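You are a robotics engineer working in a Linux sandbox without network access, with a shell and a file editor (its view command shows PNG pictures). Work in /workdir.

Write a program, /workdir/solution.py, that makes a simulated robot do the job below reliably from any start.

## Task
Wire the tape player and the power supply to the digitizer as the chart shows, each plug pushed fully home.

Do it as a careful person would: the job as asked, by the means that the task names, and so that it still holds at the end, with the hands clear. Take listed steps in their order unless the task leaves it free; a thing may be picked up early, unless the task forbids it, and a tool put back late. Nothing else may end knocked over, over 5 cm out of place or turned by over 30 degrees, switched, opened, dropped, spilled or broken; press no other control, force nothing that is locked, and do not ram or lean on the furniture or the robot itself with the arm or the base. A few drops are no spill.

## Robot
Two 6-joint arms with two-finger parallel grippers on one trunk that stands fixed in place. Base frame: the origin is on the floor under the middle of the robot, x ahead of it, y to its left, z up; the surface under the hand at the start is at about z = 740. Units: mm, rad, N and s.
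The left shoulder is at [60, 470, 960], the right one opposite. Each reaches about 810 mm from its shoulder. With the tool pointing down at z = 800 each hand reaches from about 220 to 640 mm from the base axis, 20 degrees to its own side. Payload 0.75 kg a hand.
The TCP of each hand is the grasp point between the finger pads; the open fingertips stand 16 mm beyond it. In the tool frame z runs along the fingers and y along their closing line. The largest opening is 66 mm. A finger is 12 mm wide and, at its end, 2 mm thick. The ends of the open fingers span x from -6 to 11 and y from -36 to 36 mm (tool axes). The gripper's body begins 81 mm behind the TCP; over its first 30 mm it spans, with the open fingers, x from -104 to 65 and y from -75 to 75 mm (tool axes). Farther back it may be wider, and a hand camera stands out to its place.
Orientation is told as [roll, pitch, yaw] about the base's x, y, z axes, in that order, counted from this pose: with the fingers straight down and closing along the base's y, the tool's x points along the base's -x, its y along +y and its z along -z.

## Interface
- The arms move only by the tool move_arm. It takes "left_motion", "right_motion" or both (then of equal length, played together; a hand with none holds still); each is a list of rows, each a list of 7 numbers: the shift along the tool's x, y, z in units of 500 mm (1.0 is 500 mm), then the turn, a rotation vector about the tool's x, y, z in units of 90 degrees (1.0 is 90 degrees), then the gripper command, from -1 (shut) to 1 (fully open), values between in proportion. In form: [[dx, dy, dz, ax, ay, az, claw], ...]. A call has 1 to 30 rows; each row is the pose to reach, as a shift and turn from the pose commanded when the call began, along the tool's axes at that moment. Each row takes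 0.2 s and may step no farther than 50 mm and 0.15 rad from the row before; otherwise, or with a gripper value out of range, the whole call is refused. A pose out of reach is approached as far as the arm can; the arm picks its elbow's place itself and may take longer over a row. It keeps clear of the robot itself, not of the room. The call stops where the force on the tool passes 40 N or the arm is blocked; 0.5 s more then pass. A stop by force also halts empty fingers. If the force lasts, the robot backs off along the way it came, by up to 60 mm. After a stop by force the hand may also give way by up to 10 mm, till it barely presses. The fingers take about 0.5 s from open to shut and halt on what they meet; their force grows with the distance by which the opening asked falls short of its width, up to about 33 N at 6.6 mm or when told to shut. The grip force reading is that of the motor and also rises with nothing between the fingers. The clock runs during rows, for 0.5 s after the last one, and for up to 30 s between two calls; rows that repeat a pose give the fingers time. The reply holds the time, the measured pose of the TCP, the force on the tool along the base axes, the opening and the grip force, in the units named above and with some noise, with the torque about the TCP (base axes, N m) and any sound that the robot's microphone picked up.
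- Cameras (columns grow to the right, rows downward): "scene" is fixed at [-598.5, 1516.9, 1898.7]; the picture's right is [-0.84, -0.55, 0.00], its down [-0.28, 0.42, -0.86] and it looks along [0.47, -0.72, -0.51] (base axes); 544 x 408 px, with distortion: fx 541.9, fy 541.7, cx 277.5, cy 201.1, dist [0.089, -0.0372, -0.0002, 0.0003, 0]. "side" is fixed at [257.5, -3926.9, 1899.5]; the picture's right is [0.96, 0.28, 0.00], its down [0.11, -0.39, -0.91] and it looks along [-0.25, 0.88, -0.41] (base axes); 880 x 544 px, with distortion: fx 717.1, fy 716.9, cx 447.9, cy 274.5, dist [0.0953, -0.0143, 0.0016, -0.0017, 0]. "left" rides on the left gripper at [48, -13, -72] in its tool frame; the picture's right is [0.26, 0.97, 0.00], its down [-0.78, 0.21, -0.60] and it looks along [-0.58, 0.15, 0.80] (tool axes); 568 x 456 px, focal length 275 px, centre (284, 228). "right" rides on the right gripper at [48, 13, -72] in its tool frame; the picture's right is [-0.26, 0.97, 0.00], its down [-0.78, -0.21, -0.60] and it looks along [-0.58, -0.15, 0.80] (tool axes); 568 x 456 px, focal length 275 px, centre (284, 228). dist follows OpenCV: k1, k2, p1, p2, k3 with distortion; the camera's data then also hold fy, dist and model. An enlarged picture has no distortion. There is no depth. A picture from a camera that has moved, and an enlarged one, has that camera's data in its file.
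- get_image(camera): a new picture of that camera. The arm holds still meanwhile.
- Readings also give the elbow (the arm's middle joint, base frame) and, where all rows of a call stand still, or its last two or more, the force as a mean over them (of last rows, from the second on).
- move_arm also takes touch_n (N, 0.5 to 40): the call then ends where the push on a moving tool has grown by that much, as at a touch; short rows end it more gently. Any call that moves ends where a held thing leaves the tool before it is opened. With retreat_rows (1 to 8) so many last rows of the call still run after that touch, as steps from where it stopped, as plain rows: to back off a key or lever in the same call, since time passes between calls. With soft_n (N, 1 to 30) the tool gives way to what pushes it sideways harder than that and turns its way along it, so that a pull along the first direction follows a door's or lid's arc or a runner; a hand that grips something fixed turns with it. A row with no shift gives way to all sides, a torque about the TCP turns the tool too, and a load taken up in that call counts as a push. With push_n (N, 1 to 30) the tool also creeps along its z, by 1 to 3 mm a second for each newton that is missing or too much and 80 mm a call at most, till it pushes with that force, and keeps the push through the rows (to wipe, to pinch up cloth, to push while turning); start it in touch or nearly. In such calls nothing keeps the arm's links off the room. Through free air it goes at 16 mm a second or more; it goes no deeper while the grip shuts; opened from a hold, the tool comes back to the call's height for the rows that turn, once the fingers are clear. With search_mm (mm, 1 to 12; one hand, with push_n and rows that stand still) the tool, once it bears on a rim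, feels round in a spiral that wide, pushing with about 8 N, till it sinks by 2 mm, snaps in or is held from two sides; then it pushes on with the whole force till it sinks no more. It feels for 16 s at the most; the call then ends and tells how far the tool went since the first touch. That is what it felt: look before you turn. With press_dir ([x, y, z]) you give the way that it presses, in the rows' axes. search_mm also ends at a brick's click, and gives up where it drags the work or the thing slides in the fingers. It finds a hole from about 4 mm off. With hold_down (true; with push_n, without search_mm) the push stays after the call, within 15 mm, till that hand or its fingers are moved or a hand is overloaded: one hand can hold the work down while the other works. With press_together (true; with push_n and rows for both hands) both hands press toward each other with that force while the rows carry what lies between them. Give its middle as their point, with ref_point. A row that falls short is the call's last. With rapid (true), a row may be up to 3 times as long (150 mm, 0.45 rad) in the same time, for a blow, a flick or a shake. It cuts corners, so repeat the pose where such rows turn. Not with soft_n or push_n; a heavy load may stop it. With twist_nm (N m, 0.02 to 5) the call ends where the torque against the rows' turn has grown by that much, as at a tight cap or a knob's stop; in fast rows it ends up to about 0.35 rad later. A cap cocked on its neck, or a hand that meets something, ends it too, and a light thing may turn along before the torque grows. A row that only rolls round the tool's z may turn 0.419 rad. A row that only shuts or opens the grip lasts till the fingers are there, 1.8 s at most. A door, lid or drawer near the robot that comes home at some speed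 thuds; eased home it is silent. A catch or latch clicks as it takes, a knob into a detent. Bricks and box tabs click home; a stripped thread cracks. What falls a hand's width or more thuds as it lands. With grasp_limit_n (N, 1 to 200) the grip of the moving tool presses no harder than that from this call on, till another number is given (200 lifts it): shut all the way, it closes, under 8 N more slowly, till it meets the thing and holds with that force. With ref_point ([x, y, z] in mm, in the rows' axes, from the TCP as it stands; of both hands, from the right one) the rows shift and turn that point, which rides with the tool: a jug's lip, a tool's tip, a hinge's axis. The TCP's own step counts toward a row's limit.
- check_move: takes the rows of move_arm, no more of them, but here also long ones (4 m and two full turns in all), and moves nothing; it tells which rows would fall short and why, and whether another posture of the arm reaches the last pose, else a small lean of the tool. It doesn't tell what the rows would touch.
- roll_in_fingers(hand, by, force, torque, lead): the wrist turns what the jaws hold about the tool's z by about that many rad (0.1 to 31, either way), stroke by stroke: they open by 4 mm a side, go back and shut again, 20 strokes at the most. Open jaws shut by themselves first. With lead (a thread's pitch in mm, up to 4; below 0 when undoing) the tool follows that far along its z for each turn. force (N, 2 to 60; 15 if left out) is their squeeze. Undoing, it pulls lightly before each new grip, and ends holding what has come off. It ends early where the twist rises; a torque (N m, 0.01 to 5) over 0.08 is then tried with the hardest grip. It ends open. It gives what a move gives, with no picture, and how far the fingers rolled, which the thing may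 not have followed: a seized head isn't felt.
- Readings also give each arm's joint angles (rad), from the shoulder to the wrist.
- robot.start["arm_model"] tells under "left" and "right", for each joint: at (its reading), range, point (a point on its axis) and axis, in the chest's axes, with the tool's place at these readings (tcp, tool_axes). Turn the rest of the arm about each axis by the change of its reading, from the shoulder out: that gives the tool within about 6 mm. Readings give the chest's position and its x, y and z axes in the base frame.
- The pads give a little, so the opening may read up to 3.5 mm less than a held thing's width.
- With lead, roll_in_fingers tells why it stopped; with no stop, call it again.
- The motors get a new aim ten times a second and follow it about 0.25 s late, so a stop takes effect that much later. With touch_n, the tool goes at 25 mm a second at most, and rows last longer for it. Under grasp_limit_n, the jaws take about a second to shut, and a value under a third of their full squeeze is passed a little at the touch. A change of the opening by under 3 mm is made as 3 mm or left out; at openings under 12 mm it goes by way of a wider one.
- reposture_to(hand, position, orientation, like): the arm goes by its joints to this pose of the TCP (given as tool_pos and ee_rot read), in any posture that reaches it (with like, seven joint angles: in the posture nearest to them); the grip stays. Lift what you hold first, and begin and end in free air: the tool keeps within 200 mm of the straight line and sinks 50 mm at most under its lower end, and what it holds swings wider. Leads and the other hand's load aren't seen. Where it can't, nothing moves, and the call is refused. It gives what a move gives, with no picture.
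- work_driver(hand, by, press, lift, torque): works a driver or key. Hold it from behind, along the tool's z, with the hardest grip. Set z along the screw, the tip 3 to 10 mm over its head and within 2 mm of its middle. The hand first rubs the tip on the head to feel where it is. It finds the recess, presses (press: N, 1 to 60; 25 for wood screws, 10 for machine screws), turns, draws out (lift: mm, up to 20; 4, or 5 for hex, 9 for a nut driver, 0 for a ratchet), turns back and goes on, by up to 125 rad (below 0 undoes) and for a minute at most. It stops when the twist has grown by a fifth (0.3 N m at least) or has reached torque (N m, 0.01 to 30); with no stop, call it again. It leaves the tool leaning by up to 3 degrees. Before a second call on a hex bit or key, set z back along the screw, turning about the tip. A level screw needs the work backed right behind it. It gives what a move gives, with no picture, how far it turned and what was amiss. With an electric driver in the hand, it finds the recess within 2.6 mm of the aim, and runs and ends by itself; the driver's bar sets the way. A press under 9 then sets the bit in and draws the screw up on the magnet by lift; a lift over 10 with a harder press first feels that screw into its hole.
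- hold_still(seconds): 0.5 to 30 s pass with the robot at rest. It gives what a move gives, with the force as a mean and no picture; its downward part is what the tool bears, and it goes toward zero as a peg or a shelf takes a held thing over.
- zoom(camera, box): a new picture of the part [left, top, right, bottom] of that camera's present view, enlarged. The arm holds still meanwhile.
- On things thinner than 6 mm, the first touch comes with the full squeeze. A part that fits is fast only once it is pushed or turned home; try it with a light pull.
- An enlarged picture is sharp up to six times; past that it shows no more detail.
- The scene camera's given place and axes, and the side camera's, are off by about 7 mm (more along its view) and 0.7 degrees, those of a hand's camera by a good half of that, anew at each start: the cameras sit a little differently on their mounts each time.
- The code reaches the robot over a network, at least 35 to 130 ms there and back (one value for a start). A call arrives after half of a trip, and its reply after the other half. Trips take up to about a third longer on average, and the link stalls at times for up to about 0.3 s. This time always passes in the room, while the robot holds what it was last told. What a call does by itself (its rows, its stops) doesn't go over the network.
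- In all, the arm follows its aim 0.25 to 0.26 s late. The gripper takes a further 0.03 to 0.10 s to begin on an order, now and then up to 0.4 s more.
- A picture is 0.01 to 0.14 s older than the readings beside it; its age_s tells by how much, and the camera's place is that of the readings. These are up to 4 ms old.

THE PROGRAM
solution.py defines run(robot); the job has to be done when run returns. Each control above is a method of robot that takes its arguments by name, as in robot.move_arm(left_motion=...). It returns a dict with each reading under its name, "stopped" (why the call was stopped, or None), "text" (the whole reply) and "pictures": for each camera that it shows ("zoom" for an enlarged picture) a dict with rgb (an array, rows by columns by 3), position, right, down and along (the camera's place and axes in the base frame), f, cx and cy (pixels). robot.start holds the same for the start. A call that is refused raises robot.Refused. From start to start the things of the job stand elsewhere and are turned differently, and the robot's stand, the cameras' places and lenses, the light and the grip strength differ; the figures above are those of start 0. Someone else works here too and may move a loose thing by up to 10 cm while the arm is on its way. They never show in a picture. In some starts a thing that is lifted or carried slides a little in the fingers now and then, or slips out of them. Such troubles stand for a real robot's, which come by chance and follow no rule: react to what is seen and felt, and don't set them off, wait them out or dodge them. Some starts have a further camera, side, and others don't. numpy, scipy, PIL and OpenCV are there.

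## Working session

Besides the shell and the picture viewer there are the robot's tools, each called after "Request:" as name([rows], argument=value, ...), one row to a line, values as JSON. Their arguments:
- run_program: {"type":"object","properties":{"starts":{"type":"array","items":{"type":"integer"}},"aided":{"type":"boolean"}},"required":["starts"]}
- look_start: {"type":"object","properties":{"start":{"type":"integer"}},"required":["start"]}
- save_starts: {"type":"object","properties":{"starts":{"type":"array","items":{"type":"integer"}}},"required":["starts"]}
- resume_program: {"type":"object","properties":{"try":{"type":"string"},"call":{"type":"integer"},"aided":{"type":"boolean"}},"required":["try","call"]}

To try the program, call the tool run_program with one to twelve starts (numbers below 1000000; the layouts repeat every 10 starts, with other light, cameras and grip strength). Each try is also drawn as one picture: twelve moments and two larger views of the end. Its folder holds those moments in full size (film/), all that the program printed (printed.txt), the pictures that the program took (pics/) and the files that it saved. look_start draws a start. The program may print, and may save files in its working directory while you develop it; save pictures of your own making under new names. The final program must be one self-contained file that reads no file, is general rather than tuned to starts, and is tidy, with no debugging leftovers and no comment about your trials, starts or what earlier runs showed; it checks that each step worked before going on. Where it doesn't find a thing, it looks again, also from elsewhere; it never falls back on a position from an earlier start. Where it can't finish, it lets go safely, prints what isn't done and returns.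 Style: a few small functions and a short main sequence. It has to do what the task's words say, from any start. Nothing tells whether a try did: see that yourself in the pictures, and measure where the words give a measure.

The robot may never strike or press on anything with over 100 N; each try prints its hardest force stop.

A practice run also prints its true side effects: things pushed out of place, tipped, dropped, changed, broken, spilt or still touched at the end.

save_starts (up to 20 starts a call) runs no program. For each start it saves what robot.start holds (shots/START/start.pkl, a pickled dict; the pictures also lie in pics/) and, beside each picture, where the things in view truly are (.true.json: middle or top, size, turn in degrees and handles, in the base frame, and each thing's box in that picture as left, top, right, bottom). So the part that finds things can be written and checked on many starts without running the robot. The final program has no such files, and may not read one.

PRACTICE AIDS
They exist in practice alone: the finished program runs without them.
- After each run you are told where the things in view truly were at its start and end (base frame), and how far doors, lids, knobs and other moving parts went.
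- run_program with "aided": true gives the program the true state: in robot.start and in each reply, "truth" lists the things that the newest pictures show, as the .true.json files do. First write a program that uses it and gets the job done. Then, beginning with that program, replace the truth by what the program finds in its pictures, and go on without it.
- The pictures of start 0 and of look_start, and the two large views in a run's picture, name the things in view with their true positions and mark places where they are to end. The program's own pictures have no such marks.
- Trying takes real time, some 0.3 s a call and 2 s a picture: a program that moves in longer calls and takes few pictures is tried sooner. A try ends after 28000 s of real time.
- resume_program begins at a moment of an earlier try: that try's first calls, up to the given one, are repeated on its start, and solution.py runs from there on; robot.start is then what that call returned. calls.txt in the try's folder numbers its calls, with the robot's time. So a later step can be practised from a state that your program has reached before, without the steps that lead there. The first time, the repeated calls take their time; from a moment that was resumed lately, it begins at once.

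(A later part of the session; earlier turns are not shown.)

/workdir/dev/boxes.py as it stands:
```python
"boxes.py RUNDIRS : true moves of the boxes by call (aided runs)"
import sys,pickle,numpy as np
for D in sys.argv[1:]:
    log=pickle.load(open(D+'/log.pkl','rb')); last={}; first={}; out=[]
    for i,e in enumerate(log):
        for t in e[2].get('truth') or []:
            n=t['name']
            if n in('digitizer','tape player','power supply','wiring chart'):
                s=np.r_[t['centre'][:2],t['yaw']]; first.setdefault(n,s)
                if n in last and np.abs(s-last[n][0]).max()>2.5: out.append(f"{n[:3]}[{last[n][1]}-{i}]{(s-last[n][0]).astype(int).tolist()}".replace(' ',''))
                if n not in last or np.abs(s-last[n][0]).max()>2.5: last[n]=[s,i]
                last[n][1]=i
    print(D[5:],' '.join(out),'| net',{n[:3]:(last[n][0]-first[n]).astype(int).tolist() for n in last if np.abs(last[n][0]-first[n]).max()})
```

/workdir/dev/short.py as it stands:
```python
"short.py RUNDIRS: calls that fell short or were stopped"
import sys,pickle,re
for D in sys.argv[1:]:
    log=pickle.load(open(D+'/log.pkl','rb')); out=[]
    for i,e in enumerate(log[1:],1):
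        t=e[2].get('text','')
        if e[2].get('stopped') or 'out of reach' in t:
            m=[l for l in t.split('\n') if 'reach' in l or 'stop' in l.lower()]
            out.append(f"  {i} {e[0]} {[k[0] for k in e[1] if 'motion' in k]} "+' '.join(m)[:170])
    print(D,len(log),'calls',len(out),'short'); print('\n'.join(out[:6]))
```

Request:
run_program(starts=[20,21,22,23,24,25,26,27,28,29], aided=true)

```text
start 20: the program ran to its end; ended at 1010 s after 567 calls; force stops 0; side effects: none; picture: runs/034_start20/film.png
truly, at the start (base frame, mm): yellow lead middle [413.0, 141.0, 743.0]; yellow plug middle [440.0, 353.0, 746.0], turned -7.0 degrees; yellow plug middle [384.0, -71.0, 746.0], turned 172.0 degrees; white lead middle [366.0, 146.0, 743.0]; white plug middle [393.0, 388.0, 746.0], turned -7.0 degrees; white plug middle [328.0, -94.0, 747.0], turned 173.0 degrees; red lead middle [339.0, 120.0, 743.0]; red plug middle [309.0, 402.0, 746.0], turned 11.0 degrees; red plug middle [369.0, -163.0, 746.0], turned 12.0 degrees; black lead middle [435.0, -137.0, 743.0]; black plug middle [423.0, 55.0, 746.0], turned -179.0 degrees; black plug middle [447.0, -328.0, 746.0], turned 174.0 degrees; digitizer middle [559.0, -67.0, 777.0], turned -88.0 degrees; power supply middle [576.0, -305.0, 777.0], turned -106.0 degrees; tape player middle [619.0, 282.0, 785.0], turned -83.0 degrees
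truly, at the end (base frame, mm): yellow lead middle [425.0, 9.0, 780.0]; yellow plug middle [497.0, 146.0, 785.0], turned -82.0 degrees; yellow plug middle [476.0, 4.0, 785.0], turned -91.0 degrees; white lead middle [371.0, 57.0, 761.0]; white plug middle [491.0, 191.0, 785.0], turned -80.0 degrees; white plug middle [477.0, -40.0, 785.0], turned 101.0 degrees; red lead middle [357.0, 63.0, 757.0]; red plug middle [486.0, 236.0, 785.0], turned 96.0 degrees; red plug middle [480.0, -85.0, 785.0], turned 98.0 degrees; black lead middle [414.0, -168.0, 769.0]; black plug middle [479.0, -149.0, 785.0], turned 89.0 degrees; black plug middle [495.0, -282.0, 785.0], turned -111.0 degrees
All plugs are home.

start 21: the program ran to its end; ended at 1217 s after 717 calls; force stops 0; side effects: none; picture: runs/034_start21/film.png
truly, at the start (base frame, mm): yellow lead middle [436.0, 22.0, 743.0]; yellow plug middle [456.0, 222.0, 746.0], turned 14.0 degrees; yellow plug middle [362.0, -175.0, 746.0], turned 163.0 degrees; white lead middle [403.0, 86.0, 743.0]; white plug middle [366.0, 324.0, 746.0], turned -174.0 degrees; white plug middle [436.0, -151.0, 746.0], turned -3.0 degrees; red lead middle [322.0, -81.0, 743.0]; red plug middle [381.0, 197.0, 747.0], turned -152.0 degrees; red plug middle [264.0, -359.0, 746.0], turned -8.0 degrees; black lead middle [352.0, -91.0, 743.0]; black plug middle [434.0, 68.0, 747.0], turned -57.0 degrees; black plug middle [331.0, -278.0, 746.0], turned 174.0 degrees; power supply middle [514.0, -343.0, 777.0], turned -118.0 degrees; digitizer middle [563.0, -119.0, 777.0], turned -94.0 degrees; tape player middle [614.0, 219.0, 785.0], turned -91.0 degrees
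truly, at the end (base frame, mm): yellow lead middle [401.0, 17.0, 760.0]; yellow plug middle [475.0, 101.0, 785.0], turned 88.0 degrees; yellow plug middle [526.0, -67.0, 785.0], turned -94.0 degrees; white lead middle [393.0, 23.0, 759.0]; white plug middle [475.0, 146.0, 785.0], turned -87.0 degrees; white plug middle [528.0, -112.0, 785.0], turned 94.0 degrees; red lead middle [386.0, 1.0, 759.0]; red plug middle [476.0, 191.0, 785.0], turned 81.0 degrees; red plug middle [530.0, -157.0, 785.0], turned 95.0 degrees; black lead middle [399.0, -218.0, 764.0]; black plug middle [529.0, -221.0, 785.0], turned -87.0 degrees; black plug middle [440.0, -304.0, 785.0], turned -120.0 degrees; power supply middle [514.0, -343.0, 777.0], turned -118.0 degrees
All plugs are home.

start 22: the program ran to its end; ended at 1158 s after 644 calls; force stops 2, the hardest at 40 N; side effects: none; picture: runs/034_start22/film.png
truly, at the start (base frame, mm): yellow lead middle [388.0, -55.0, 743.0]; yellow plug middle [534.0, 101.0, 746.0], turned -49.0 degrees; yellow plug middle [245.0, -215.0, 746.0], turned 137.0 degrees; white lead middle [418.0, 74.0, 743.0]; white plug middle [621.0, 209.0, 747.0], turned -63.0 degrees; white plug middle [215.0, -60.0, 746.0], turned 124.0 degrees; red lead middle [486.0, 96.0, 743.0]; red plug middle [667.0, 316.0, 746.0], turned -36.0 degrees; red plug middle [306.0, -123.0, 746.0], turned -33.0 degrees; black lead middle [370.0, -141.0, 743.0]; black plug middle [534.0, -58.0, 746.0], turned -79.0 degrees; black plug middle [241.0, -280.0, 746.0], turned 143.0 degrees; digitizer middle [477.0, -202.0, 777.0], turned -130.0 degrees; power supply middle [351.0, -370.0, 777.0], turned -132.0 degrees; wiring chart middle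 [544.0, -487.0, 882.0], turned -135.0 degrees
truly, at the end (base frame, mm): yellow lead middle [427.0, -50.0, 773.0]; yellow plug middle [578.0, -16.0, 785.0], turned -129.0 degrees; yellow plug middle [463.0, -93.0, 785.0], turned -129.0 degrees; white lead middle [425.0, -17.0, 761.0]; white plug middle [607.0, 19.0, 785.0], turned -129.0 degrees; white plug middle [435.0, -128.0, 785.0], turned -133.0 degrees; red lead middle [421.0, 21.0, 757.0]; red plug middle [636.0, 54.0, 785.0], turned -129.0 degrees; red plug middle [407.0, -163.0, 785.0], turned -147.0 degrees; black lead middle [313.0, -183.0, 776.0]; black plug middle [289.0, -313.0, 785.0], turned -133.0 degrees; black plug middle [363.0, -211.0, 785.0], turned -130.0 degrees; power supply middle [351.0, -370.0, 777.0], turned -132.0 degrees; wiring chart middle [544.0, -487.0, 882.0], turned -135.0 degrees
All plugs are home.

start 23: the program ran to its end; ended at 2712 s after 1641 calls; force stops 0; side effects: none; picture: runs/034_start23/film.png
truly, at the start (base frame, mm): yellow lead middle [551.0, 146.0, 746.0]; yellow plug middle [716.0, 274.0, 746.0], turned -48.0 degrees; yellow plug middle [353.0, 88.0, 748.0], turned 105.0 degrees; white lead middle [413.0, 109.0, 743.0]; white plug middle [624.0, 232.0, 747.0], turned -71.0 degrees; white plug middle [205.0, -19.0, 746.0], turned 123.0 degrees; red lead middle [469.0, 135.0, 744.0]; red plug middle [688.0, 313.0, 746.0], turned 131.0 degrees; red plug middle [274.0, -64.0, 746.0], turned -31.0 degrees; black lead middle [361.0, 22.0, 744.0]; black plug middle [452.0, 189.0, 746.0], turned 143.0 degrees; black plug middle [281.0, -151.0, 746.0], turned -27.0 degrees; digitizer middle [496.0, -163.0, 777.0], turned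 -130.0 degrees; power supply middle [326.0, -291.0, 777.0], turned -143.0 degrees
truly, at the end (base frame, mm): yellow lead middle [473.0, 56.0, 762.0]; yellow plug middle [611.0, 11.0, 785.0], turned -127.0 degrees; yellow plug middle [484.0, -54.0, 785.0], turned -130.0 degrees; white lead middle [486.0, 34.0, 766.0]; white plug middle [637.0, 47.0, 785.0], turned -126.0 degrees; white plug middle [455.0, -88.0, 785.0], turned -133.0 degrees; red lead middle [440.0, 45.0, 760.0]; red plug middle [664.0, 83.0, 785.0], turned -124.0 degrees; red plug middle [426.0, -123.0, 785.0], turned -132.0 degrees; black lead middle [303.0, -107.0, 771.0]; black plug middle [382.0, -170.0, 785.0], turned 41.0 degrees; black plug middle [282.0, -223.0, 785.0], turned -140.0 degrees; power supply middle [331.0, -294.0, 777.0], turned -145.0 degrees; wiring chart middle [531.0, -434.0, 882.0], turned -140.0 degrees
All plugs are home.

start 24: the program ran to its end; ended at 1184 s after 702 calls; force stops 1, the hardest at 40 N; side effects: none; picture: runs/034_start24/film.png
truly, at the start (base frame, mm): yellow lead middle [523.0, 97.0, 743.0]; yellow plug middle [660.0, 259.0, 746.0], turned -37.0 degrees; yellow plug middle [356.0, -36.0, 746.0], turned 122.0 degrees; white lead middle [384.0, 144.0, 743.0]; white plug middle [549.0, 323.0, 746.0], turned -42.0 degrees; white plug middle [218.0, -35.0, 746.0], turned 137.0 degrees; red lead middle [469.0, 89.0, 743.0]; red plug middle [633.0, 320.0, 746.0], turned -31.0 degrees; red plug middle [292.0, -133.0, 746.0], turned -34.0 degrees; black lead middle [412.0, -81.0, 743.0]; black plug middle [577.0, 16.0, 746.0], turned 117.0 degrees; black plug middle [245.0, -176.0, 746.0], turned 103.0 degrees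; digitizer middle [459.0, -216.0, 777.0], turned -131.0 degrees; power supply middle [286.0, -384.0, 777.0], turned -149.0 degrees
truly, at the end (base frame, mm): yellow lead middle [410.0, -57.0, 773.0]; yellow plug middle [570.0, -33.0, 785.0], turned -132.0 degrees; yellow plug middle [430.0, -110.0, 785.0], turned -125.0 degrees; white lead middle [412.0, -26.0, 759.0]; white plug middle [602.0, -1.0, 785.0], turned -133.0 degrees; white plug middle [403.0, -146.0, 785.0], turned -126.0 degrees; red lead middle [413.0, 4.0, 759.0]; red plug middle [633.0, 32.0, 785.0], turned 47.0 degrees; red plug middle [378.0, -182.0, 785.0], turned 96.0 degrees; black lead middle [288.0, -186.0, 775.0]; black plug middle [338.0, -233.0, 786.0], turned -132.0 degrees; black plug middle [245.0, -312.0, 784.0], turned -151.0 degrees; power supply middle [287.0, -385.0, 777.0], turned -149.0 degrees; wiring chart middle [508.0, -461.0, 882.0], turned -141.0 degrees; digitizer middle [453.0, -218.0, 777.0], turned -126.0 degrees
All plugs are home.

start 25: the program ran to its end; ended at 1583 s after 898 calls; force stops 3, the hardest at 40 N; side effects: none; picture: runs/034_start25/film.png
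truly, at the start (base frame, mm): yellow lead middle [547.0, 111.0, 743.0]; yellow plug middle [719.0, 237.0, 746.0], turned -50.0 degrees; yellow plug middle [363.0, 1.0, 746.0], turned 117.0 degrees; white lead middle [470.0, 170.0, 743.0]; white plug middle [638.0, 347.0, 746.0], turned -30.0 degrees; white plug middle [302.0, -7.0, 746.0], turned 134.0 degrees; red lead middle [446.0, 97.0, 743.0]; red plug middle [649.0, 296.0, 746.0], turned -42.0 degrees; red plug middle [242.0, -101.0, 746.0], turned -42.0 degrees; black lead middle [431.0, -18.0, 743.0]; black plug middle [595.0, 81.0, 746.0], turned -56.0 degrees; black plug middle [270.0, -123.0, 746.0], turned 127.0 degrees; digitizer middle [502.0, -199.0, 777.0], turned -138.0 degrees; power supply middle [382.0, -386.0, 777.0], turned -151.0 degrees; wiring chart middle [651.0, -392.0, 882.0], turned -134.0 degrees; tape player middle [741.0, 35.0, 785.0], turned -135.0 degrees
truly, at the end (base frame, mm): yellow lead middle [441.0, -23.0, 780.0]; yellow plug middle [559.0, 47.0, 785.0], turned 44.0 degrees; yellow plug middle [504.0, -89.0, 785.0], turned -138.0 degrees; white lead middle [434.0, 18.0, 763.0]; white plug middle [591.0, 79.0, 785.0], turned -135.0 degrees; white plug middle [470.0, -119.0, 785.0], turned 50.0 degrees; red lead middle [428.0, 53.0, 758.0]; red plug middle [623.0, 111.0, 785.0], turned 40.0 degrees; red plug middle [436.0, -148.0, 785.0], turned 49.0 degrees; black lead middle [352.0, -166.0, 779.0]; black plug middle [342.0, -312.0, 785.0], turned -153.0 degrees; black plug middle [387.0, -190.0, 785.0], turned -139.0 degrees; power supply middle [382.0, -387.0, 777.0], turned -151.0 degrees
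All plugs are home.

start 26: the program ran to its end; ended at 896 s after 546 calls; force stops 0; side effects: none; picture: runs/034_start26/film.png
truly, at the start (base frame, mm): yellow lead middle [419.0, 92.0, 744.0]; yellow plug middle [415.0, 302.0, 746.0], turned 11.0 degrees; yellow plug middle [419.0, -120.0, 746.0], turned -175.0 degrees; white lead middle [367.0, 211.0, 744.0]; white plug middle [434.0, 445.0, 746.0], turned 167.0 degrees; white plug middle [314.0, -27.0, 746.0], turned -13.0 degrees; red lead middle [423.0, 122.0, 743.0]; red plug middle [350.0, 396.0, 746.0], turned -173.0 degrees; red plug middle [486.0, -153.0, 746.0], turned 0.0 degrees; black lead middle [439.0, -47.0, 743.0]; black plug middle [460.0, 144.0, 746.0], turned 179.0 degrees; black plug middle [433.0, -237.0, 746.0], turned -172.0 degrees; tape player middle [624.0, 257.0, 785.0], turned -88.0 degrees; digitizer middle [605.0, -76.0, 777.0], turned -82.0 degrees; power supply middle [554.0, -305.0, 777.0], turned -115.0 degrees
truly, at the end (base frame, mm): yellow lead middle [424.0, 6.0, 770.0]; yellow plug middle [491.0, 132.0, 785.0], turned -86.0 degrees; yellow plug middle [516.0, -15.0, 785.0], turned -85.0 degrees; white lead middle [402.0, 28.0, 763.0]; white plug middle [489.0, 177.0, 785.0], turned 92.0 degrees; white plug middle [524.0, -60.0, 785.0], turned 101.0 degrees; red lead middle [389.0, 54.0, 758.0]; red plug middle [488.0, 222.0, 785.0], turned -91.0 degrees; red plug middle [531.0, -104.0, 785.0], turned -79.0 degrees; black lead middle [465.0, -149.0, 778.0]; black plug middle [538.0, -167.0, 785.0], turned 96.0 degrees; black plug middle [478.0, -270.0, 785.0], turned -116.0 degrees; power supply middle [554.0, -306.0, 777.0],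 turned -115.0 degrees
All plugs are home.

start 27: the program ran to its end; ended at 711 s after 439 calls; force stops 0; side effects: none; picture: runs/034_start27/film.png
truly, at the start (base frame, mm): yellow lead middle [478.0, 220.0, 743.0]; yellow plug middle [459.0, 433.0, 746.0], turned 5.0 degrees; yellow plug middle [495.0, 6.0, 746.0], turned -176.0 degrees; white lead middle [307.0, -21.0, 743.0]; white plug middle [316.0, 223.0, 746.0], turned -2.0 degrees; white plug middle [296.0, -265.0, 746.0], turned 177.0 degrees; red lead middle [423.0, 87.0, 743.0]; red plug middle [429.0, 369.0, 746.0], turned 176.0 degrees; red plug middle [475.0, -185.0, 746.0], turned 25.0 degrees; black lead middle [399.0, -123.0, 743.0]; black plug middle [427.0, 67.0, 746.0], turned 172.0 degrees; black plug middle [371.0, -312.0, 746.0], turned -1.0 degrees; digitizer middle [600.0, -69.0, 777.0], turned -88.0 degrees; power supply middle [582.0, -289.0, 777.0], turned -91.0 degrees
truly, at the end (base frame, mm): yellow lead middle [419.0, 56.0, 762.0]; yellow plug middle [516.0, 147.0, 785.0], turned 27.0 degrees; yellow plug middle [533.0, -15.0, 785.0], turned 98.0 degrees; white lead middle [416.0, 64.0, 763.0]; white plug middle [519.0, 192.0, 785.0], turned 82.0 degrees; white plug middle [538.0, -59.0, 785.0], turned -86.0 degrees; red lead middle [416.0, 63.0, 758.0]; red plug middle [521.0, 237.0, 785.0], turned -97.0 degrees; red plug middle [545.0, -104.0, 785.0], turned -86.0 degrees; black lead middle [433.0, -203.0, 764.0]; black plug middle [549.0, -169.0, 785.0], turned 98.0 degrees; black plug middle [496.0, -289.0, 785.0], turned -85.0 degrees
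All plugs are home.

start 28: the program ran to its end; ended at 2412 s after 1418 calls; force stops 1, the hardest at 40 N; side effects: none; picture: runs/034_start28/film.png
truly, at the start (base frame, mm): yellow lead middle [447.0, -150.0, 743.0]; yellow plug middle [570.0, 25.0, 746.0], turned -35.0 degrees; yellow plug middle [323.0, -325.0, 746.0], turned 144.0 degrees; white lead middle [449.0, 35.0, 744.0]; white plug middle [588.0, 235.0, 746.0], turned -36.0 degrees; white plug middle [300.0, -156.0, 746.0], turned 136.0 degrees; red lead middle [409.0, -26.0, 743.0]; red plug middle [588.0, 179.0, 746.0], turned 157.0 degrees; red plug middle [205.0, -219.0, 746.0], turned -40.0 degrees; black lead middle [384.0, -175.0, 743.0]; black plug middle [508.0, -29.0, 746.0], turned 137.0 degrees; black plug middle [260.0, -321.0, 746.0], turned 129.0 degrees; digitizer middle [492.0, -325.0, 777.0], turned -141.0 degrees; power supply middle [349.0, -464.0, 777.0], turned -134.0 degrees
truly, at the end (base frame, mm): yellow lead middle [494.0, -165.0, 759.0]; yellow plug middle [590.0, -98.0, 785.0], turned -139.0 degrees; yellow plug middle [503.0, -300.0, 785.0], turned -105.0 degrees; white lead middle [495.0, -159.0, 761.0]; white plug middle [624.0, -68.0, 785.0], turned -138.0 degrees; white plug middle [496.0, -345.0, 785.0], turned -99.0 degrees; red lead middle [506.0, -169.0, 762.0]; red plug middle [658.0, -39.0, 785.0], turned -137.0 degrees; red plug middle [490.0, -389.0, 785.0], turned -101.0 degrees; black lead middle [321.0, -423.0, 805.0]; black plug middle [288.0, -405.0, 785.0], turned -134.0 degrees; black plug middle [478.0, -453.0, 785.0], turned -99.0 degrees; power supply middle [349.0, -464.0, 777.0], turned -134.0 degrees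; digitizer middle [573.0, -386.0, 777.0], turned -98.0 degrees
All plugs are home.

start 29: the program ran to its end; ended at 741 s after 438 calls; force stops 0; side effects: none; picture: runs/034_start29/film.png
truly, at the start (base frame, mm): yellow lead middle [418.0, 174.0, 743.0]; yellow plug middle [445.0, 386.0, 746.0], turned -5.0 degrees; yellow plug middle [389.0, -37.0, 746.0], turned 172.0 degrees; white lead middle [408.0, 19.0, 744.0]; white plug middle [361.0, 249.0, 746.0], turned 33.0 degrees; white plug middle [384.0, -222.0, 746.0], turned 175.0 degrees; red lead middle [320.0, 38.0, 743.0]; red plug middle [346.0, 321.0, 746.0], turned -2.0 degrees; red plug middle [293.0, -245.0, 746.0], turned -1.0 degrees; black lead middle [424.0, -126.0, 743.0]; black plug middle [459.0, 63.0, 746.0], turned 166.0 degrees; black plug middle [388.0, -314.0, 746.0], turned 161.0 degrees; power supply middle [544.0, -271.0, 777.0], turned -89.0 degrees; digitizer middle [595.0, -70.0, 777.0], turned -90.0 degrees
truly, at the end (base frame, mm): yellow lead middle [395.0, 77.0, 763.0]; yellow plug middle [493.0, 145.0, 785.0], turned -90.0 degrees; yellow plug middle [514.0, 3.0, 785.0], turned -92.0 degrees; white lead middle [390.0, 61.0, 765.0]; white plug middle [494.0, 190.0, 785.0], turned -88.0 degrees; white plug middle [515.0, -42.0, 785.0], turned -87.0 degrees; red lead middle [379.0, 66.0, 758.0]; red plug middle [494.0, 235.0, 785.0], turned 79.0 degrees; red plug middle [515.0, -87.0, 785.0], turned 98.0 degrees; black lead middle [395.0, -191.0, 765.0]; black plug middle [516.0, -151.0, 785.0], turned 89.0 degrees; black plug middle [460.0, -272.0, 785.0], turned -82.0 degrees
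All plugs are home.
```

```bash
cd /workdir; python3 dev/boxes.py runs/034_start2?; python3 dev/short.py runs/034_start2? | cut -c1-260 | head -40; for s in 0 1 2; do echo "=== $s"; python3 dev/nn.py runs/034_start2$s | cut -c1-700; done
```

```text
034_start20 dig[303-304][3,0,0] | net {'dig': [3, 0, 0]}
034_start21 dig[171-172][16,-7,4] dig[173-174][11,-7,0] dig[195-196][6,-3,1] dig[212-213][4,-1,0] dig[227-228][5,-1,0] dig[336-337][3,-1,1] dig[404-405][3,0,0] | net {'dig': [48, -20, 6]}
034_start22 dig[339-340][3,-1,1] | net {'dig': [3, -1, 1]}
034_start23 dig[498-499][3,-1,0] pow[1550-1551][5,-3,-2] | net {'dig': [3, -1, 0], 'pow': [5, -3, -2]}
034_start24 dig[393-394][-3,-1,2] dig[464-465][-5,-1,2] | net {'dig': [-8, -2, 4]}
034_start25  | net {}
034_start26 dig[245-246][3,0,1] | net {'dig': [3, 0, 1]}
034_start27 dig[216-217][12,-5,3] dig[218-219][11,-5,2] | net {'dig': [23, -10, 5]}
034_start28 dig[194-195][3,-3,0] dig[207-208][2,-3,2] dig[220-221][3,-4,2] dig[236-237][3,-3,2] dig[251-252][3,-3,2] dig[282-283][2,-3,1] dig[299-300][4,-3,2] dig[316-317][4,-4,3] dig[332-333][3,-2,2] dig[348-349][2,-3,1] dig[375-376][6,-4,4] dig[400-401][4,-4,3] wir[400-401][8,-6,-1] dig[494-495][3,-3,-1] wir[549-550][2,-3,-1] dig[607-608][4,-1,1] wir[607-608][4,-3,0] dig[627-628][4,-4,3] wir[627-628][6,-5,-2] dig[642-643][3,-2,2] wir[642-643][5,-4,-1] dig[660-661][4,-3,2] wir[660-661][6,-6,1] dig[679-680][3,-1,2] wir[679-680][4,-3,1] dig[703-704][3,-2,1] wir[703-704][4,-3,0] dig[705-706][6,-2,3] wir[705-706][8,-5,1] wir[732-733][3,-3,0] dig[734-735][6,-2,3] wir[734-735][4,-3,0] dig[759-760][4,-1,2] wir[759-760][5,-3,0] wir[924-925][13,-28,9] | net {'dig': [79, -60, 42], 'wir': [72, -75, 7]}
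034_start29 dig[103-104][3,1,2] | net {'dig': [3, 1, 2]}
runs/034_start20 568 calls 0 short

runs/034_start21 718 calls 0 short

runs/034_start22 645 calls 2 short
  222 move_arm ['l'] stops so far: 1, the hardest at 40 N stopped in row 7 (left hand): the force on the tool passed its limit at 40 N (the readings are from after the stop); the commanded po
  477 move_arm ['l'] stops so far: 2, the hardest at 40 N stopped in row 7 (left hand): the force on the tool passed its limit at 40 N (the readings are from after the stop); the commanded po
runs/034_start23 1642 calls 1 short
  664 move_arm ['l'] left hand out of reach, approached as far as the arm can: row 3 (row 3: joint 2 at its end (1 is at the shoulder); short by 5.0 mm and 0.0 rad)
runs/034_start24 703 calls 1 short
  671 move_arm ['l'] stops so far: 1, the hardest at 40 N stopped in row 7 (left hand): the force on the tool passed its limit at 40 N (the readings are from after the stop); the commanded po
runs/034_start25 899 calls 3 short
  609 move_arm ['l'] stops so far: 1, the hardest at 40 N stopped in row 6 (left hand): the force on the tool passed its limit at 40 N (the readings are from after the stop); the commanded po
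  640 move_arm ['l'] stops so far: 2, the hardest at 40 N stopped in row 7 (left hand): the force on the tool passed its limit at 40 N (the readings are from after the stop); the commanded po
  773 move_arm ['l'] stops so far: 3, the hardest at 40 N stopped in row 9 (left hand): the force on the tool passed its limit at 40 N (the readings are from after the stop); the commanded po
runs/034_start26 547 calls 0 short

runs/034_start27 440 calls 0 short

runs/034_start28 1419 calls 1 short
  848 move_arm ['r'] stops so far: 1, the hardest at 40 N stopped in row 1 (right hand): the force on the tool passed its limit at 40 N (the readings are from after the stop); the commanded p
runs/034_start29 439 calls 0 short

=== 0
[58] calibration 46 2 6 740 find(160,0.96,0.6,d=13,23)
[88] JOB yellow [383 -67 746] left 24 digitizer find roll0 -12.2 -3.1 3.4 7.6 STEADYr(1,-0,4;F23) SNAP p20:14.9 14.2
[134] JOB black [421 56 746] right 16 digitizer |[138] pick 24.0 -10.0 0.0| find roll0 -10.5 -2.2 3.1 5.0 STEADYl(3,-1,4;F25) p20:10.6 9.5
[187] JOB white [327 -91 746] right 24 digitizer find roll0 -14.4 -2.1 3.0 6.6 8.3 STEADYl(1,-2,3;F22) SNAP p20:14.6(-1,2) 14.2
[243] PULL red [ 369 -159 746] left [340 23 746] 24 [-62 104 0 ] |[250] pinch 3.1| |[261] pulled 3.1|
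[274] JOB red [322 -51 746] right 24 digitizer find roll0 -14.4 -3.0 3.3 6.5 8.5 STEADYl(-1,2,3;F22) SNAP p20:14.5 14.2
[321] JOB black [ 454 -355 746] right 24 power supply find roll-10 -13.9 -2.5 2.7 4.5 4.9 SNAP p17d2:9.7 10.4 |[361] TROUBLE the yellow lead can't be drawn clear|
[361] JOB white [385 359 746] left 24 tape player find roll0 -13.6 -3.3 2.8 7.2 8.5 p20:11.3 10.9 SNAP p23:13.7 13.3
[399] PULL yellow [371 40 746] left [363 19 746] 24 [-85 -88 0 ] |[405] pinch 6.5| |[411] drag held back 0.56| |[412] pulled 6.2|
[418] JOB yellow [334 -2 746] left 24 tape player |[420] TROUBLE the yellow plug does not lie as it did|
[427] PULL yellow [334 -1 746] right [314 -58 746] 24 [ 40 -89 0 ] |[435] pinch 2.6| |[444] pulled 2.6|
[450] JOB red [302 386 746] left 24 tape player |[454] TROUBLE the red plug does not lie as it did|
[457] JOB red [302 337 746] left 24 tape player find roll10 -11.3 -3.8 2.2 5.6 7.1 p20:10.1 10.3 SNAP p23:13.5 12.7
[491] JOB yellow [327 -89 746] right 24 False |[501] laying down [394.4 108.4 746.6] 62.1|
[517] JOB yellow [383 81 746] left 24 tape player find roll0 -13.5 -3.8 3.7 7.3 SNAP p20:14.2 13.9 gap[tap r]0.3 gap[tap w]0.8 gap[tap y]0.2 gap[dig y]0.9 gap[dig w]1.3 gap[dig r]-0.1 gap[dig b]1.3 gap[pow b]-0.2
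cpu 69 s, 184 pictures
=== 1
[58] calibration 46 3 7 738 find(160,0.92,0.6,d=-25,41)
[95] JOB black [434 67 745 ] right 24 digitizer find roll-10 -12.0 -2.9 3.0 4.9 STEADYl(3,-1,4;F24) SNAP p20:11.0 10.0
[136] JOB yellow [ 361 -173 745 ] right 24 digitizer |[138] TROUBLE the yellow plug does not lie as it did|
[138] JOB white [ 434 -150 745 ] right 24 digitizer |[140] pick 24.0 10.0 0.0| find roll0 -13.8 -2.9 2.5 3.7 6.6 7.4 STEADYl(2,-1,5;F27) p20:23.1(-12,1) 10.2<13> p20d2:21.9(-7,-1) 9.6<12> 4.3 -4.0(2,1) -3.9(2,1) -3.1(1,0) 3.0 4.4 6.3 6.8 7.0 p20d3:13.4(-4,-1) 7.2<6> 1.4 1.3 -3.0 2.7 3.6 4.4 7.4 p20d4:13.1 8.9<4> -0.0 -0.2 -3.4 3.3 6.4 8.2 p20d4:14.6 9.0<5> gap[dig w]4.9 |[237] AGAIN white digitizer left| gap[dig w]5.4 9.1 STEADYr(2,-2,0;F24) SNAP p20:13.1 12.6
[264] JOB red [ 262 -357 745 ] right 24 digitizer find roll0 -12.4 -4.2 2.3 3.3 4.8 7.0 8.3 STEADYl(-2,1,2;F24) p20:10.3 10.0 gap[dig r]4.1 |[311] AGAIN red digitizer right| gap[dig r]4.1 9.7 p17d2:11.7 10.1<2> gap[dig r]4.1 |[328] AGAIN red digitizer right| gap[dig r]4.1 9.5 p17d2:10.9 9.8 gap[dig r]4.3 |[343] AGAIN red digitizer right| gap[dig r]4.3 9.3 p17d2:11.8 9.5<2> gap[dig r]4.2 |[361] AGAIN red digitizer right| gap[dig r]4.3 9.5 STEADYl(2,-1,4;F23) p20:10.6 9.9 gap[dig r]4.1 |[383] AGAIN red digitizer right| gap[dig r]4.2 9.5 STEADYl(2,-1,4;F22) SNAP p20:14.2 13.8
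[420] PULL yellow [ 361 -174 745 ] right [ 375 -135 745] 24 [-19 86 0 ] |[425] pinch 1.9| |[433] pulled 1.9|
[449] JOB yellow [ 319 -101 745 ] right 24 digitizer find roll0 -12.8 -3.0 3.6 4.7 8.1 |[475] swap| gap[dig y]4.5 |[481] AGAIN yellow digitizer left| gap[dig y]4.9 8.2 STEADYr(3,1,2;F20) SNAP p20:14.7 13.4
[514] JOB black [ 298 -323 745 ] right 24 power supply find roll-10 -11.0 -2.6 3.0 4.6 SNAP p17d2:10.7 10.5
[545] JOB yellow [457 227 745 ] left 24 tape player |[549] pick 32.01 -20.0 0.0| |[556] descended 3.85 [ 0.2 -0.5 2.7]| find roll0 -13.1 -3.2 1.2 2.1 4.7 7.9 SNAP p20:13.8 13.2
[582] JOB white [365 299 745 ] left 24 tape player find roll0 -13.3 -4.0(0,-2) -1.8 4.2 7.9 p20:12.4 11.9 SNAP p23:14.5 14.2
[622] PULL red [385 190 745 ] left [372 157 745] 24 [-95 -68 0 ] |[632] pinch 2.4| |[642] pulled 2.4|
[648] JOB red [292 149 745 ] left 24 tape player find roll10 -13.7 -1.7(-2,-0) -2.6 0.7(3,-4) -6.2 -5.1 3.2 4.4 7.1 8.3 p20:10.5 10.3 SNAP p23:12.5 13.2 gap[tap r]0.3 gap[tap w]0.6 gap[tap y]0.4 gap[dig y]0.1 |[707] RESYNC [ 5.4 65.2 -23.4 -0.8 15.2 5.7]| gap[dig w]0.7 gap[dig r]-0.2 gap[dig b]-0.6 gap[pow b]-0.2
cpu 80 s, 232 pictures
=== 2
[59] calibration 51 3 8 739 find(149,0.91,0.63,d=11,33)
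[112] JOB yellow [ 247 -210 745] right 24 digitizer |[115] pick 32.01 -10.0 0.0| find roll0 -12.1 -3.6 2.2 8.2 |[135] swap| gap[dig y]4.8 |[141] AGAIN yellow digitizer left| gap[dig y]5.9 8.8 STEADYr(2,1,5;F29) p20:10.0 10.1 p23:10.7 10.4 SNAP p26:13.9 13.7
[184] JOB white [216 -56 745] left 33 digitizer |[195] descended 1.82 [ 0.3 -0.2 1.3]| find roll-10 -15.3 -3.1 4.3 6.9 8.2 STEADYr(4,2,7;F22) p20:11.6 11.6 |[222] !! move_arm stopped in row 7 (left hand): the force on the tool passed i| SNAP |[227] TROUBLE stopped in row 7 (left hand): the force on the tool passed its limit | gap[dig w]-0.1 |[232] RESYNC [-71.7 -34.4 11.9 58.8 -23.2 -47.2]|
[250] JOB red [ 300 -111 745] right 24 digitizer |[255] pick 32.01 -10.0 0.0| |[263] descended 1.5 [0.4 0.3 1. ]| find roll0 -12.4 -3.3 4.0 5.0 8.5 STEADYl(2,-2,5;F22) SNAP p20:16.4 15.8
[309] JOB black [ 243 -276 745] right 33 digitizer |[313] pick 32.01 -10.0 0.0| find roll0 -11.7 -4.3 3.3 4.7 STEADYl(2,-2,5;F18) SNAP p20:14.8 12.1<3>
[356] JOB yellow [537 114 745] left 33 tape player find roll0 -11.8 -3.6 2.3 4.1 6.3 8.2 p20:9.7 9.4 p23:11.5 11.8 SNAP p26:14.6 14.3
[397] JOB white [621 220 745] left 33 tape player find roll0 -9.5 -4.0(-2,-2) -2.7 2.9 4.7 6.9 8.3 p20:11.4 10.6 SNAP p23:13.2 14.1
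[445] JOB red [633 286 745] left 33 tape player find roll0 -12.6 -4.1 3.0 5.2 6.9 8.8 p20:11.8 11.4 |[477] !! move_arm stopped in row 7 (left hand): the force on the tool passed i| SNAP |[480] TROUBLE stopped in row 7 (left hand): the force on the tool passed its limit | gap[tap r]0.9 gap[pow b]-1.1q0.14 gap[pow b]-1.0q0.15 gap[pow b]-1.0q0.14
[560] PULL black [548 -8 745] right [453 -39 745] 24 [-78 29 0 ] |[570] pinch 2.5| |[578] pulled 2.5|
[586] JOB black [450 -22 745] right 24 power supply find roll0 -13.7 -3.9 3.4 4.5 5.7 SNAP p17d2:10.7 11.0 gap[tap r]0.9 gap[tap w]0.9 gap[tap y]1.0 |[630] gap: box unclear 62 0.63| find gap[dig y]0.5 gap[dig w]0.1 gap[dig r]-0.2 gap[dig b]-0.5 gap[pow b]-0.1
cpu 82 s, 241 pictures
```

```bash
cd /workdir; for s in 3 4 5; do echo "=== $s"; python3 dev/nn.py runs/034_start2$s | cut -c1-600; done
```

```text
=== 3
[58] calibration 49 2 9 742 find(155,0.94,0.67,d=-46,47)
[91] JOB black [462 190 749] left 42 digitizer find roll-10 -11.3 -3.5 -4.1 2.0 4.3 6.7 STEADYr(4,4,8;F24) p17d2:7.5 6.4 0.2(-2,-2) 0.1(-2,-1) -3.0 2.7 4.2 5.3 p20d2:6.8 7.2 0.5 1.2 h0.6 -3.2 3.9(1,1) 6.1 p23d1:7.3 7.5 -1.2(-2,1) -0.1(-2,1) -3.2 3.8(0,3) -6.4 -3.9 3.1(-0,2) h0.6 4.0 6.9 p26d1:9.6 11.1
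[193] JOB white [215 -18 749] left 33 digitizer find roll0 -15.1 -4.4 3.3 6.1 8.0 STEADYr(2,0,4;F31) p20:10.4 10.2 p23:12.6 12.3 SNAP p26:13.8 13.7 |[239] RESYNC [ 3.8 61.4 -10.1 -1.8 9.5 3. ]|
[242] JOB red [283 -61 749] right 24 digitizer |[247] pick 39.4 0.0 0.0| find roll0 -14.0 -3.0(-2,-1) -2.9 1.9 1.4 7.8 STEADYl(1,-1,5;F18) SNAP p20:17.1 15.2<3>
[312] PULL yellow [371 -11 749] left [429 36 749] 24 [-54 110 0 ] |[321] descended 1.69 [ 1.1 -0.6 1. ]| |[322] pinch 2.0| |[333] pulled 2.0|
[345] JOB yellow [336 78 749] left 33 digitizer find roll0 -14.7 -2.5 3.3 5.0 6.7 8.6 STEADYr(6,3,8;F24) p17d2:11.0 11.1 0.7 0.9 -2.8 2.9 5.0 7.4 p20d2:9.7 9.7 2.9 -3.2(-2,-1) -3.3(-2,-1) -3.4 2.8 4.4 5.1 8.5 p23d1:10.9 10.7 0.7 0.9 -4.3 -2.8 2.1 3.4 5.6 8.1 p26d1:10.2 9.8 2.0 2.4 -4.2 2.1 4.4 5.7 8.6 p27d0:11.8 11.9 1.4 1.9 -2.4 2.8 4.1 5.9 7.1 7.8 gap[dig y]5.3 |[477] AGAIN yellow digitizer left| gap[dig y]5.3 8.9 STEADYr(1,-0,4;F28) p20:10.5 9.9 p23:10.7 10.8 p26:12.9 12.6 SNAP p27:15.1 14.7
[511] JOB black [ 264 -124 749] right 24 power supply find roll0 -14.1 -2.8(-1,-2) -2.8 1.1(1,1) 1.2 1.8 3.0 4.6 |[545] swap| gap[pow b]-1.5q0.31 gap[pow b]-1.2q0.34 gap[pow b]4.8 |[555] AGAIN black power supply left| gap[pow b]5.4q0.3 gap[pow b]5.0q0.42 gap[pow b]3.8 |[570] descended 3.32 [ 0. -1.2 2.3]| 4.2 4.7(1,-2) STEADYr(6,7,8;F24) p17d2:5.4(1,-4) 5.0(1,-4) -3.0(-0,-10) h0.6 -2.9(-0,-10) -4.5(-1,-2) h0.5 -4.2 -3.9 2.8 h0.6 1.5(1,-2) h0.5 2.1(0,-3) -6.9 -2.6 h0.6 -3.4(0,2) h0.6 2.4(1,4) h0.6 -4.6 -3.7 h0.6 2.4(2,-1) 2.3(2,-1) 2.5(4,-3) h0.6 -7.3 h0.6 -5.3(3,-6) -5.6(2,-5) -7.4 -9.3 h0.6 -
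[687] JOB black [290 -67 749] right 24 power supply find roll0 -14.5 -2.3 -3.1 -3.1 -4.0(0,2) -3.4(0,2) -3.7 1.9 4.3 4.2 5.4 |[741] swap| gap[pow b]-1.4q0.32 gap[pow b]7.0q0.33 gap[pow b]5.5q0.46
[803] JOB yellow [666 227 749] left 42 tape player find roll0 -12.5 -2.9 3.6 6.8 8.8 SNAP p20:12.0 12.2
[841] JOB white [544 184 749] left 42 tape player |[843] TROUBLE the white plug does not lie as it did|
[849] JOB white [545 119 749] left 42 tape player find roll0 -12.6 -4.7 -0.6(1,-3) -0.3(1,-2) -0.9 -0.8(1,-2) -0.5(1,-2) h0.6 -6.8 h0.6 -3.6(-1,3) h0.6 -0.7(-0,4) h0.5 -2.7 h0.6 -0.1(1,-2) h0.5 0.3 h0.6 -1.2 h0.6 0.7(1,-2) -1.4 -7.5 h0.6 -2.9(-0,-2) 0.0(0,-6) -5.4(0,-3) -4.0 0.9(1,-2) 1.1 1.5(-0,-1) 2.1(0,-2) 3.0(0,-4) |[931] laying down [511.1 167.5 749.5] 3.05| |[936] TROUBLE the left arm can't reach|
[948] JOB white [553 141 749] left 42 tape player |[950] pick 24.0 10.0 0.0| find roll0 -13.0 -3.6 -3.6 0.1 h0.6 -0.3 -0.3 h0.6 -0.5 -0.4 h0.6 -5.8 h0.6 -3.2 h0.5 0.3(-0,-2) h0.5 -0.1 h0.5 0.1 h0.6 0.0 h0.5 1.0(-1,2) h0.5 -6.5 h0.5 -4.4(0,-4) h0.5 -1.9(-0,3) h0.5 -2.4 h0.5 0.2(2,-2) h0.4 0.3(2,-3) h0.4 -5.4(1,-3) h0.4 -3.5(2,-0) h0.6 -1.0(3,-2) -5.6(2,-0) -3.4 0.9(-2,-1) 0.7(-1,-2) 0.1(-1,-2) 0.2(-1,-2) 0.1(-1,-3) |[1047] laying down [355.6 88.7 749.5] 4.85| |[1052] TROUBLE the white plug did not go into the tape player|
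[1070] JOB white [372 121 749] left 42 tape player find roll0 -11.6 -2.6(0,3) -3.1 3.4 5.0 8.6 p20:12.4 12.4 SNAP p23:14.0 13.8
[1111] JOB red [642 274 749] left 42 tape player find roll0 -12.4 -3.7(2,-0) -3.5 h0.6 -0.7(-1,-4) h0.5 -4.2(2,-2) -2.7(0,2) -2.9(1,2) -3.9 1.4 2.1 2.1(0,-4) -7.2 -4.8 0.8(-1,-2) 0.8(-1,-3) 0.5(-1,-2) 0.7 1.2 -5.4(-1,-2) |[1179] laying down [511.1 167.5 749.5] 4.69| |[1184] TROUBLE the left arm can't reach|
[1199] JOB red [521 162 749] left 42 tape player |[1201] pick 24.0 10.0 0.0| find roll0 -12.9 -4.5(-2,-1) -3.2 2.9 6.2 8.4 p20:11.4 11.7 SNAP p23:14.6 14.0 gap[pow b]-1.2q0.33 gap[pow b]-1.2q0.32 |[1251] gap: box unclear 80 0.62| find |[1305] TROUBLE the black lead can't be drawn clear| gap[pow b]-1.2q0.32 gap[pow b]-1.1q0.33 |[1311] gap: box unclear 84 0.65| find |[1368] TROUBLE the black lead can't be drawn clear| gap[pow b]-1.4q0.31 gap[pow b]-1.2q0.31 gap[pow b]-0.9q0.3 |[1427] TROUBLE the black lead can't be drawn clear| gap[pow b]-1.3q0.28 gap[pow b]-1.1q0.31 |[1435] gap: box unclear 84 
[1498] PULL black [231 -40 749] left [282 -63 749] 24 [53 54 0 ] |[1506] descended 2.33 [ 1.1 -1.3 1.4]| |[1507] pinch 1.3| |[1515] pulled 1.3|
[1523] JOB black [ 280 -157 749] right 24 power supply find roll0 -12.7 -3.9 1.6 2.8 4.2 4.9 |[1550] swap| |[1556] gap: box unclear 43 0.41| find(162,0.93,0.6,d=3,1) gap[pow b]5.3 |[1560] AGAIN black power supply left| gap[pow b]4.8 2.8 4.7 STEADYr(5,5,8;F25) p17d2:6.5 6.5 h0.6 -1.3(-2,1) -0.6(-1,1) -2.1(0,4) -3.4 1.7 3.1 4.4 6.3 p20d2:8.5 8.9 gap[tap r]0.7 gap[tap w]0.9q0.67 gap[tap y]2.6 |[1613] AGAIN yellow tape player left| gap[tap y]3.0 12.7 p20:14.3 13.2 gap[dig y]0.6 gap[dig w]0.3 gap[dig r]-0.3 gap[dig b]1.2
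cpu 222 s, 615 pictures
=== 4
[59] calibration 51 2 6 737 find(166,0.95,0.6,d=-18,22)
[89] JOB yellow [357 -34 743] left 33 digitizer |[91] pick 32.01 0.0 0.0| find roll0 -13.8 -1.7 3.4 5.1 7.8 STEADYr(2,2,6;F28) p20:9.0 8.6 p23:9.2 9.0 p26:11.5 9.4 p27:10.8 9.7 p27:10.9 9.8 gap[dig y]4.6 |[139] AGAIN yellow digitizer left| gap[dig y]5.5 8.8 STEADYr(0,0,4;F29) p20:12.5 12.6 SNAP p23:14.4 14.1
[175] JOB white [218 -33 743] right 24 digitizer |[180] pick 32.01 -20.0 0.0| |[188] descended 5.35 [ 2.3 -0.3 3.6]| find roll0 -15.0 -2.6 3.0 7.2 |[206] swap| |[212] gap: box unclear 75 0.65| find gap[dig w]5.8 |[216] AGAIN white digitizer left| gap[dig w]6.3 9.4 STEADYr(3,4,8;F23) p17d2:11.4 10.9 2.5 2.8 -3.9 3.0 5.0 7.3 9.5 p20d2:12.3 12.5 2.4 2.3 -3.4 3.0 5.4 8.0 p23d1:11.2 11.4 1.0 0.9 -3.3 3.1 5.1 7.8 p26d1:10.6 10.8 1.8 1.6 -3.0 3.5 4.7 7.2 p27d0:11.0 10.7 1.4 1.3 -3.1 3.0 4.6 7.4 gap[dig w]7.0 |[310] AGAIN white digitizer left| gap[dig w]7.4 8.3 STEADYr(4,4,8;F22) p17d2:10.0 10.1 0.5(-
[380] JOB black [578 14 743] right 42 digitizer |[384] pick 39.4 20.0 0.0| |[391] descended 8.39 [1.9 1.8 5.7]| |[391] TROUBLE the fingers did not get down|
[402] JOB red [ 292 -132 743] right 24 digitizer |[407] pick 32.01 -10.0 0.0| |[416] descended 3.0 [ 1.2 -0.5 2. ]| find(194,0.86,0.75,d=-3,-6) roll0 -14.3 -3.0 4.0 8.3 STEADYl(1,-2,6;F21) SNAP p20:15.2 15.1
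[452] JOB black [578 15 743] right 50 digitizer |[456] pick 32.01 10.0 0.0| |[463] descended 4.11 [1. 0.6 2.8]| find(180,0.75,0.6,d=-4,-6) roll0 -12.0 -3.5 2.9 4.8 STEADYl(0,-1,6;F23) SNAP p20:15.2 10.8<4>
[495] JOB yellow [604 219 743] left 42 tape player |[499] TROUBLE the yellow plug does not lie as it did|
[502] JOB black [ 214 -197 743] right 16 power supply |[507] pick 32.01 -20.0 0.0| |[515] descended 4.93 [ 2.7 -1.4 3.1]| find roll-10 -15.5 -2.1 2.9 4.8 p17d2:7.9(-0,-3) 6.2(-1,-2)<2> -1.6(-1,-2) -2.1(-1,-2) -4.0 2.4 4.2 5.1 SNAP p20d2:10.0 h0.5 9.7(-0,-2)
[553] JOB yellow [516 152 743] left 42 tape player |[557] TROUBLE the yellow plug does not lie as it did|
[560] JOB yellow [460 110 743] left 42 tape player find roll0 -11.5 -3.5 3.1 4.3 7.2 9.3 p20:11.7 11.7 SNAP p23:14.5 14.1
[594] JOB white [459 210 743] left 42 tape player find roll0 -12.5 -2.4(-2,-0) -2.1(-1,3) -3.2 3.4 5.6 7.8 p20:9.6 10.1 p23:12.9 12.2 SNAP p26:14.1 14.3
[640] JOB red [564 234 743] left 42 tape player |[642] TROUBLE the red plug does not lie as it did|
[642] JOB red [547 200 743] left 42 tape player |[644] pick 32.01 0.0 0.0| find roll0 -13.0 -3.4 2.9 4.6 7.2 9.0 p20:12.1 11.9 |[671] !! move_arm stopped in row 7 (left hand): the force on the tool passed i| SNAP |[674] TROUBLE stopped in row 7 (left hand): the force on the tool passed its limit | gap[tap r]0.8 gap[tap w]0.4 gap[tap y]0.9 |[684] gap: box unclear 62 0.62| find gap[dig y]0.0 |[690] gap: box unclear 76 0.7| find gap[dig w]0.9 gap[dig r]-0.2 gap[dig b]-0.4 gap[pow b]0.0
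cpu 83 s, 252 pictures
=== 5
[58] calibration 44 2 10 742 find(149,0.99,0.41,d=63,41)
[116] JOB yellow [366 1 748] left 42 digitizer |[118] pick 32.01 0.0 0.0| find roll0 -12.6 -2.7 3.3 5.1 7.6 STEADYr(-1,1,2;F30) p20:10.2 10.2 p23:12.9 12.4 SNAP p26:14.5 14.5
[177] JOB white [305 -6 748] right 16 digitizer |[182] pick 39.4 0.0 0.0| find roll0 -11.2 -3.9 2.5 7.2 |[210] swap| gap[dig w]6.2 |[216] AGAIN white digitizer left| gap[dig w]6.5 7.9 STEADYr(0,-0,2;F27) p20:11.2 11.2 SNAP p23:14.0 14.1
[256] JOB red [ 246 -100 748] right 24 digitizer |[261] pick 32.01 -10.0 0.0| |[269] descended 2.39 [1.4 0.7 1.5]| find roll0 -13.4 -3.4 2.9 5.8 9.0 |[286] swap| gap[dig r]5.1 |[292] AGAIN red digitizer left| gap[dig r]5.5 14.9<-6> STEADYr(4,5,6;F25) p20:16.4 9.8<6> p20d2:11.1 10.8 1.9 1.8 -2.9 3.1 4.9 6.9 8.2 p23d1:11.8 11.5 2.1 2.3 -4.3 3.3 4.8 6.8 7.7 p26d1:9.1 9.1 1.8 1.6 -2.6 2.5 3.4 5.8 7.8 p27d0:10.6 11.1 2.1 2.2 -3.3 h0.5 1.0(-2,-3) h0.6 -5.5 h0.6 -3.2 h0.5 2.5 h0.5 1.8 h0.4 2.2(-1,-2) h0.5 2.3(-1,-4) h0.5 -3.6(-1,-2) h0.5 -3.1 h0.5 3.7 h0.6 3.3(1,2) h0.5 2.7(2,0) h0.4 4.5(0,-2) h0.4 7
[473] JOB red [ 411 -144 756] right 42 digitizer find roll0 -12.0 -3.6 3.8 8.6 |[497] swap| gap[dig r]5.4 |[503] AGAIN red digitizer left| gap[dig r]4.9 8.6 STEADYr(-0,-2,2;F30) p20:10.8 10.4 p23:10.8 10.4 p26:12.5(-0,2) 13.2 SNAP
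[553] JOB black [ 270 -124 748] right 24 digitizer |[556] pick 32.01 -20.0 0.0| |[565] descended 4.42 [ 2.1 -0.2 2.9]| find roll0 -12.7 -3.0 1.4 4.3 5.6 |[584] swap| gap[dig b]5.3 |[590] AGAIN black digitizer left| gap[dig b]3.0q0.69 h0.6 5.0 STEADYr(-2,-0,2;F28) p20:6.6 6.2 |[609] !! move_arm stopped in row 6 (left hand): the force on the tool passed i| |[614] TROUBLE stopped in row 6 (left hand): the force on the tool passed its limit | gap[dig b]5.0 |[619] AGAIN black digitizer left| gap[dig b]3.2 5.0 STEADYr(-4,-2,2;F28) p20:6.0 5.4 |[640] !! move_arm stopped in row 7 (left hand): the forc
[686] JOB yellow [687 219 748] left 24 tape player |[690] pick 24.0 -20.0 0.0| find roll0 -8.5 -3.3 3.4 4.3 7.2 p20:9.2 9.5 SNAP p23:13.2 13.1
[729] JOB white [589 297 748] left 24 tape player find roll0 -10.5<-2> -3.3 2.6 3.7 4.8 7.5 p20:9.6 9.7 SNAP p23:13.1 12.9
[764] JOB black [551 65 748] left 42 False |[766] pick 32.01 0.0 0.0| |[772] laying down [316.7 -88.7 748.9] -40.1| |[773] !! move_arm stopped in row 9 (left hand): the force on the tool passed i| |[773] TROUBLE stopped in row 9 (left hand): the force on the tool passed its limit |
[792] JOB black [497 60 756] right 50 power supply |[796] pick 24.0 10.0 0.0| find roll0 -11.4 -3.4 2.7 4.2 5.3 SNAP p17d2:11.1 10.7
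[825] JOB red [634 277 748] left 24 tape player find roll10 -13.1 -2.8 3.5 4.8 7.2 7.7 p20:10.8 11.2 SNAP p23:13.3 13.1 gap[tap r]0.9 gap[tap w]2.0 |[866] AGAIN white tape player left| gap[tap w]2.1 |[874] descended 2.97 [-0.2 0.9 -2. ]| 12.8 p20:14.3 14.4 gap[tap y]1.5 gap[dig y]0.4 gap[dig w]0.3 gap[dig r]1.4 gap[dig b]0.0 gap[pow b]-0.2
cpu 135 s, 318 pictures
```

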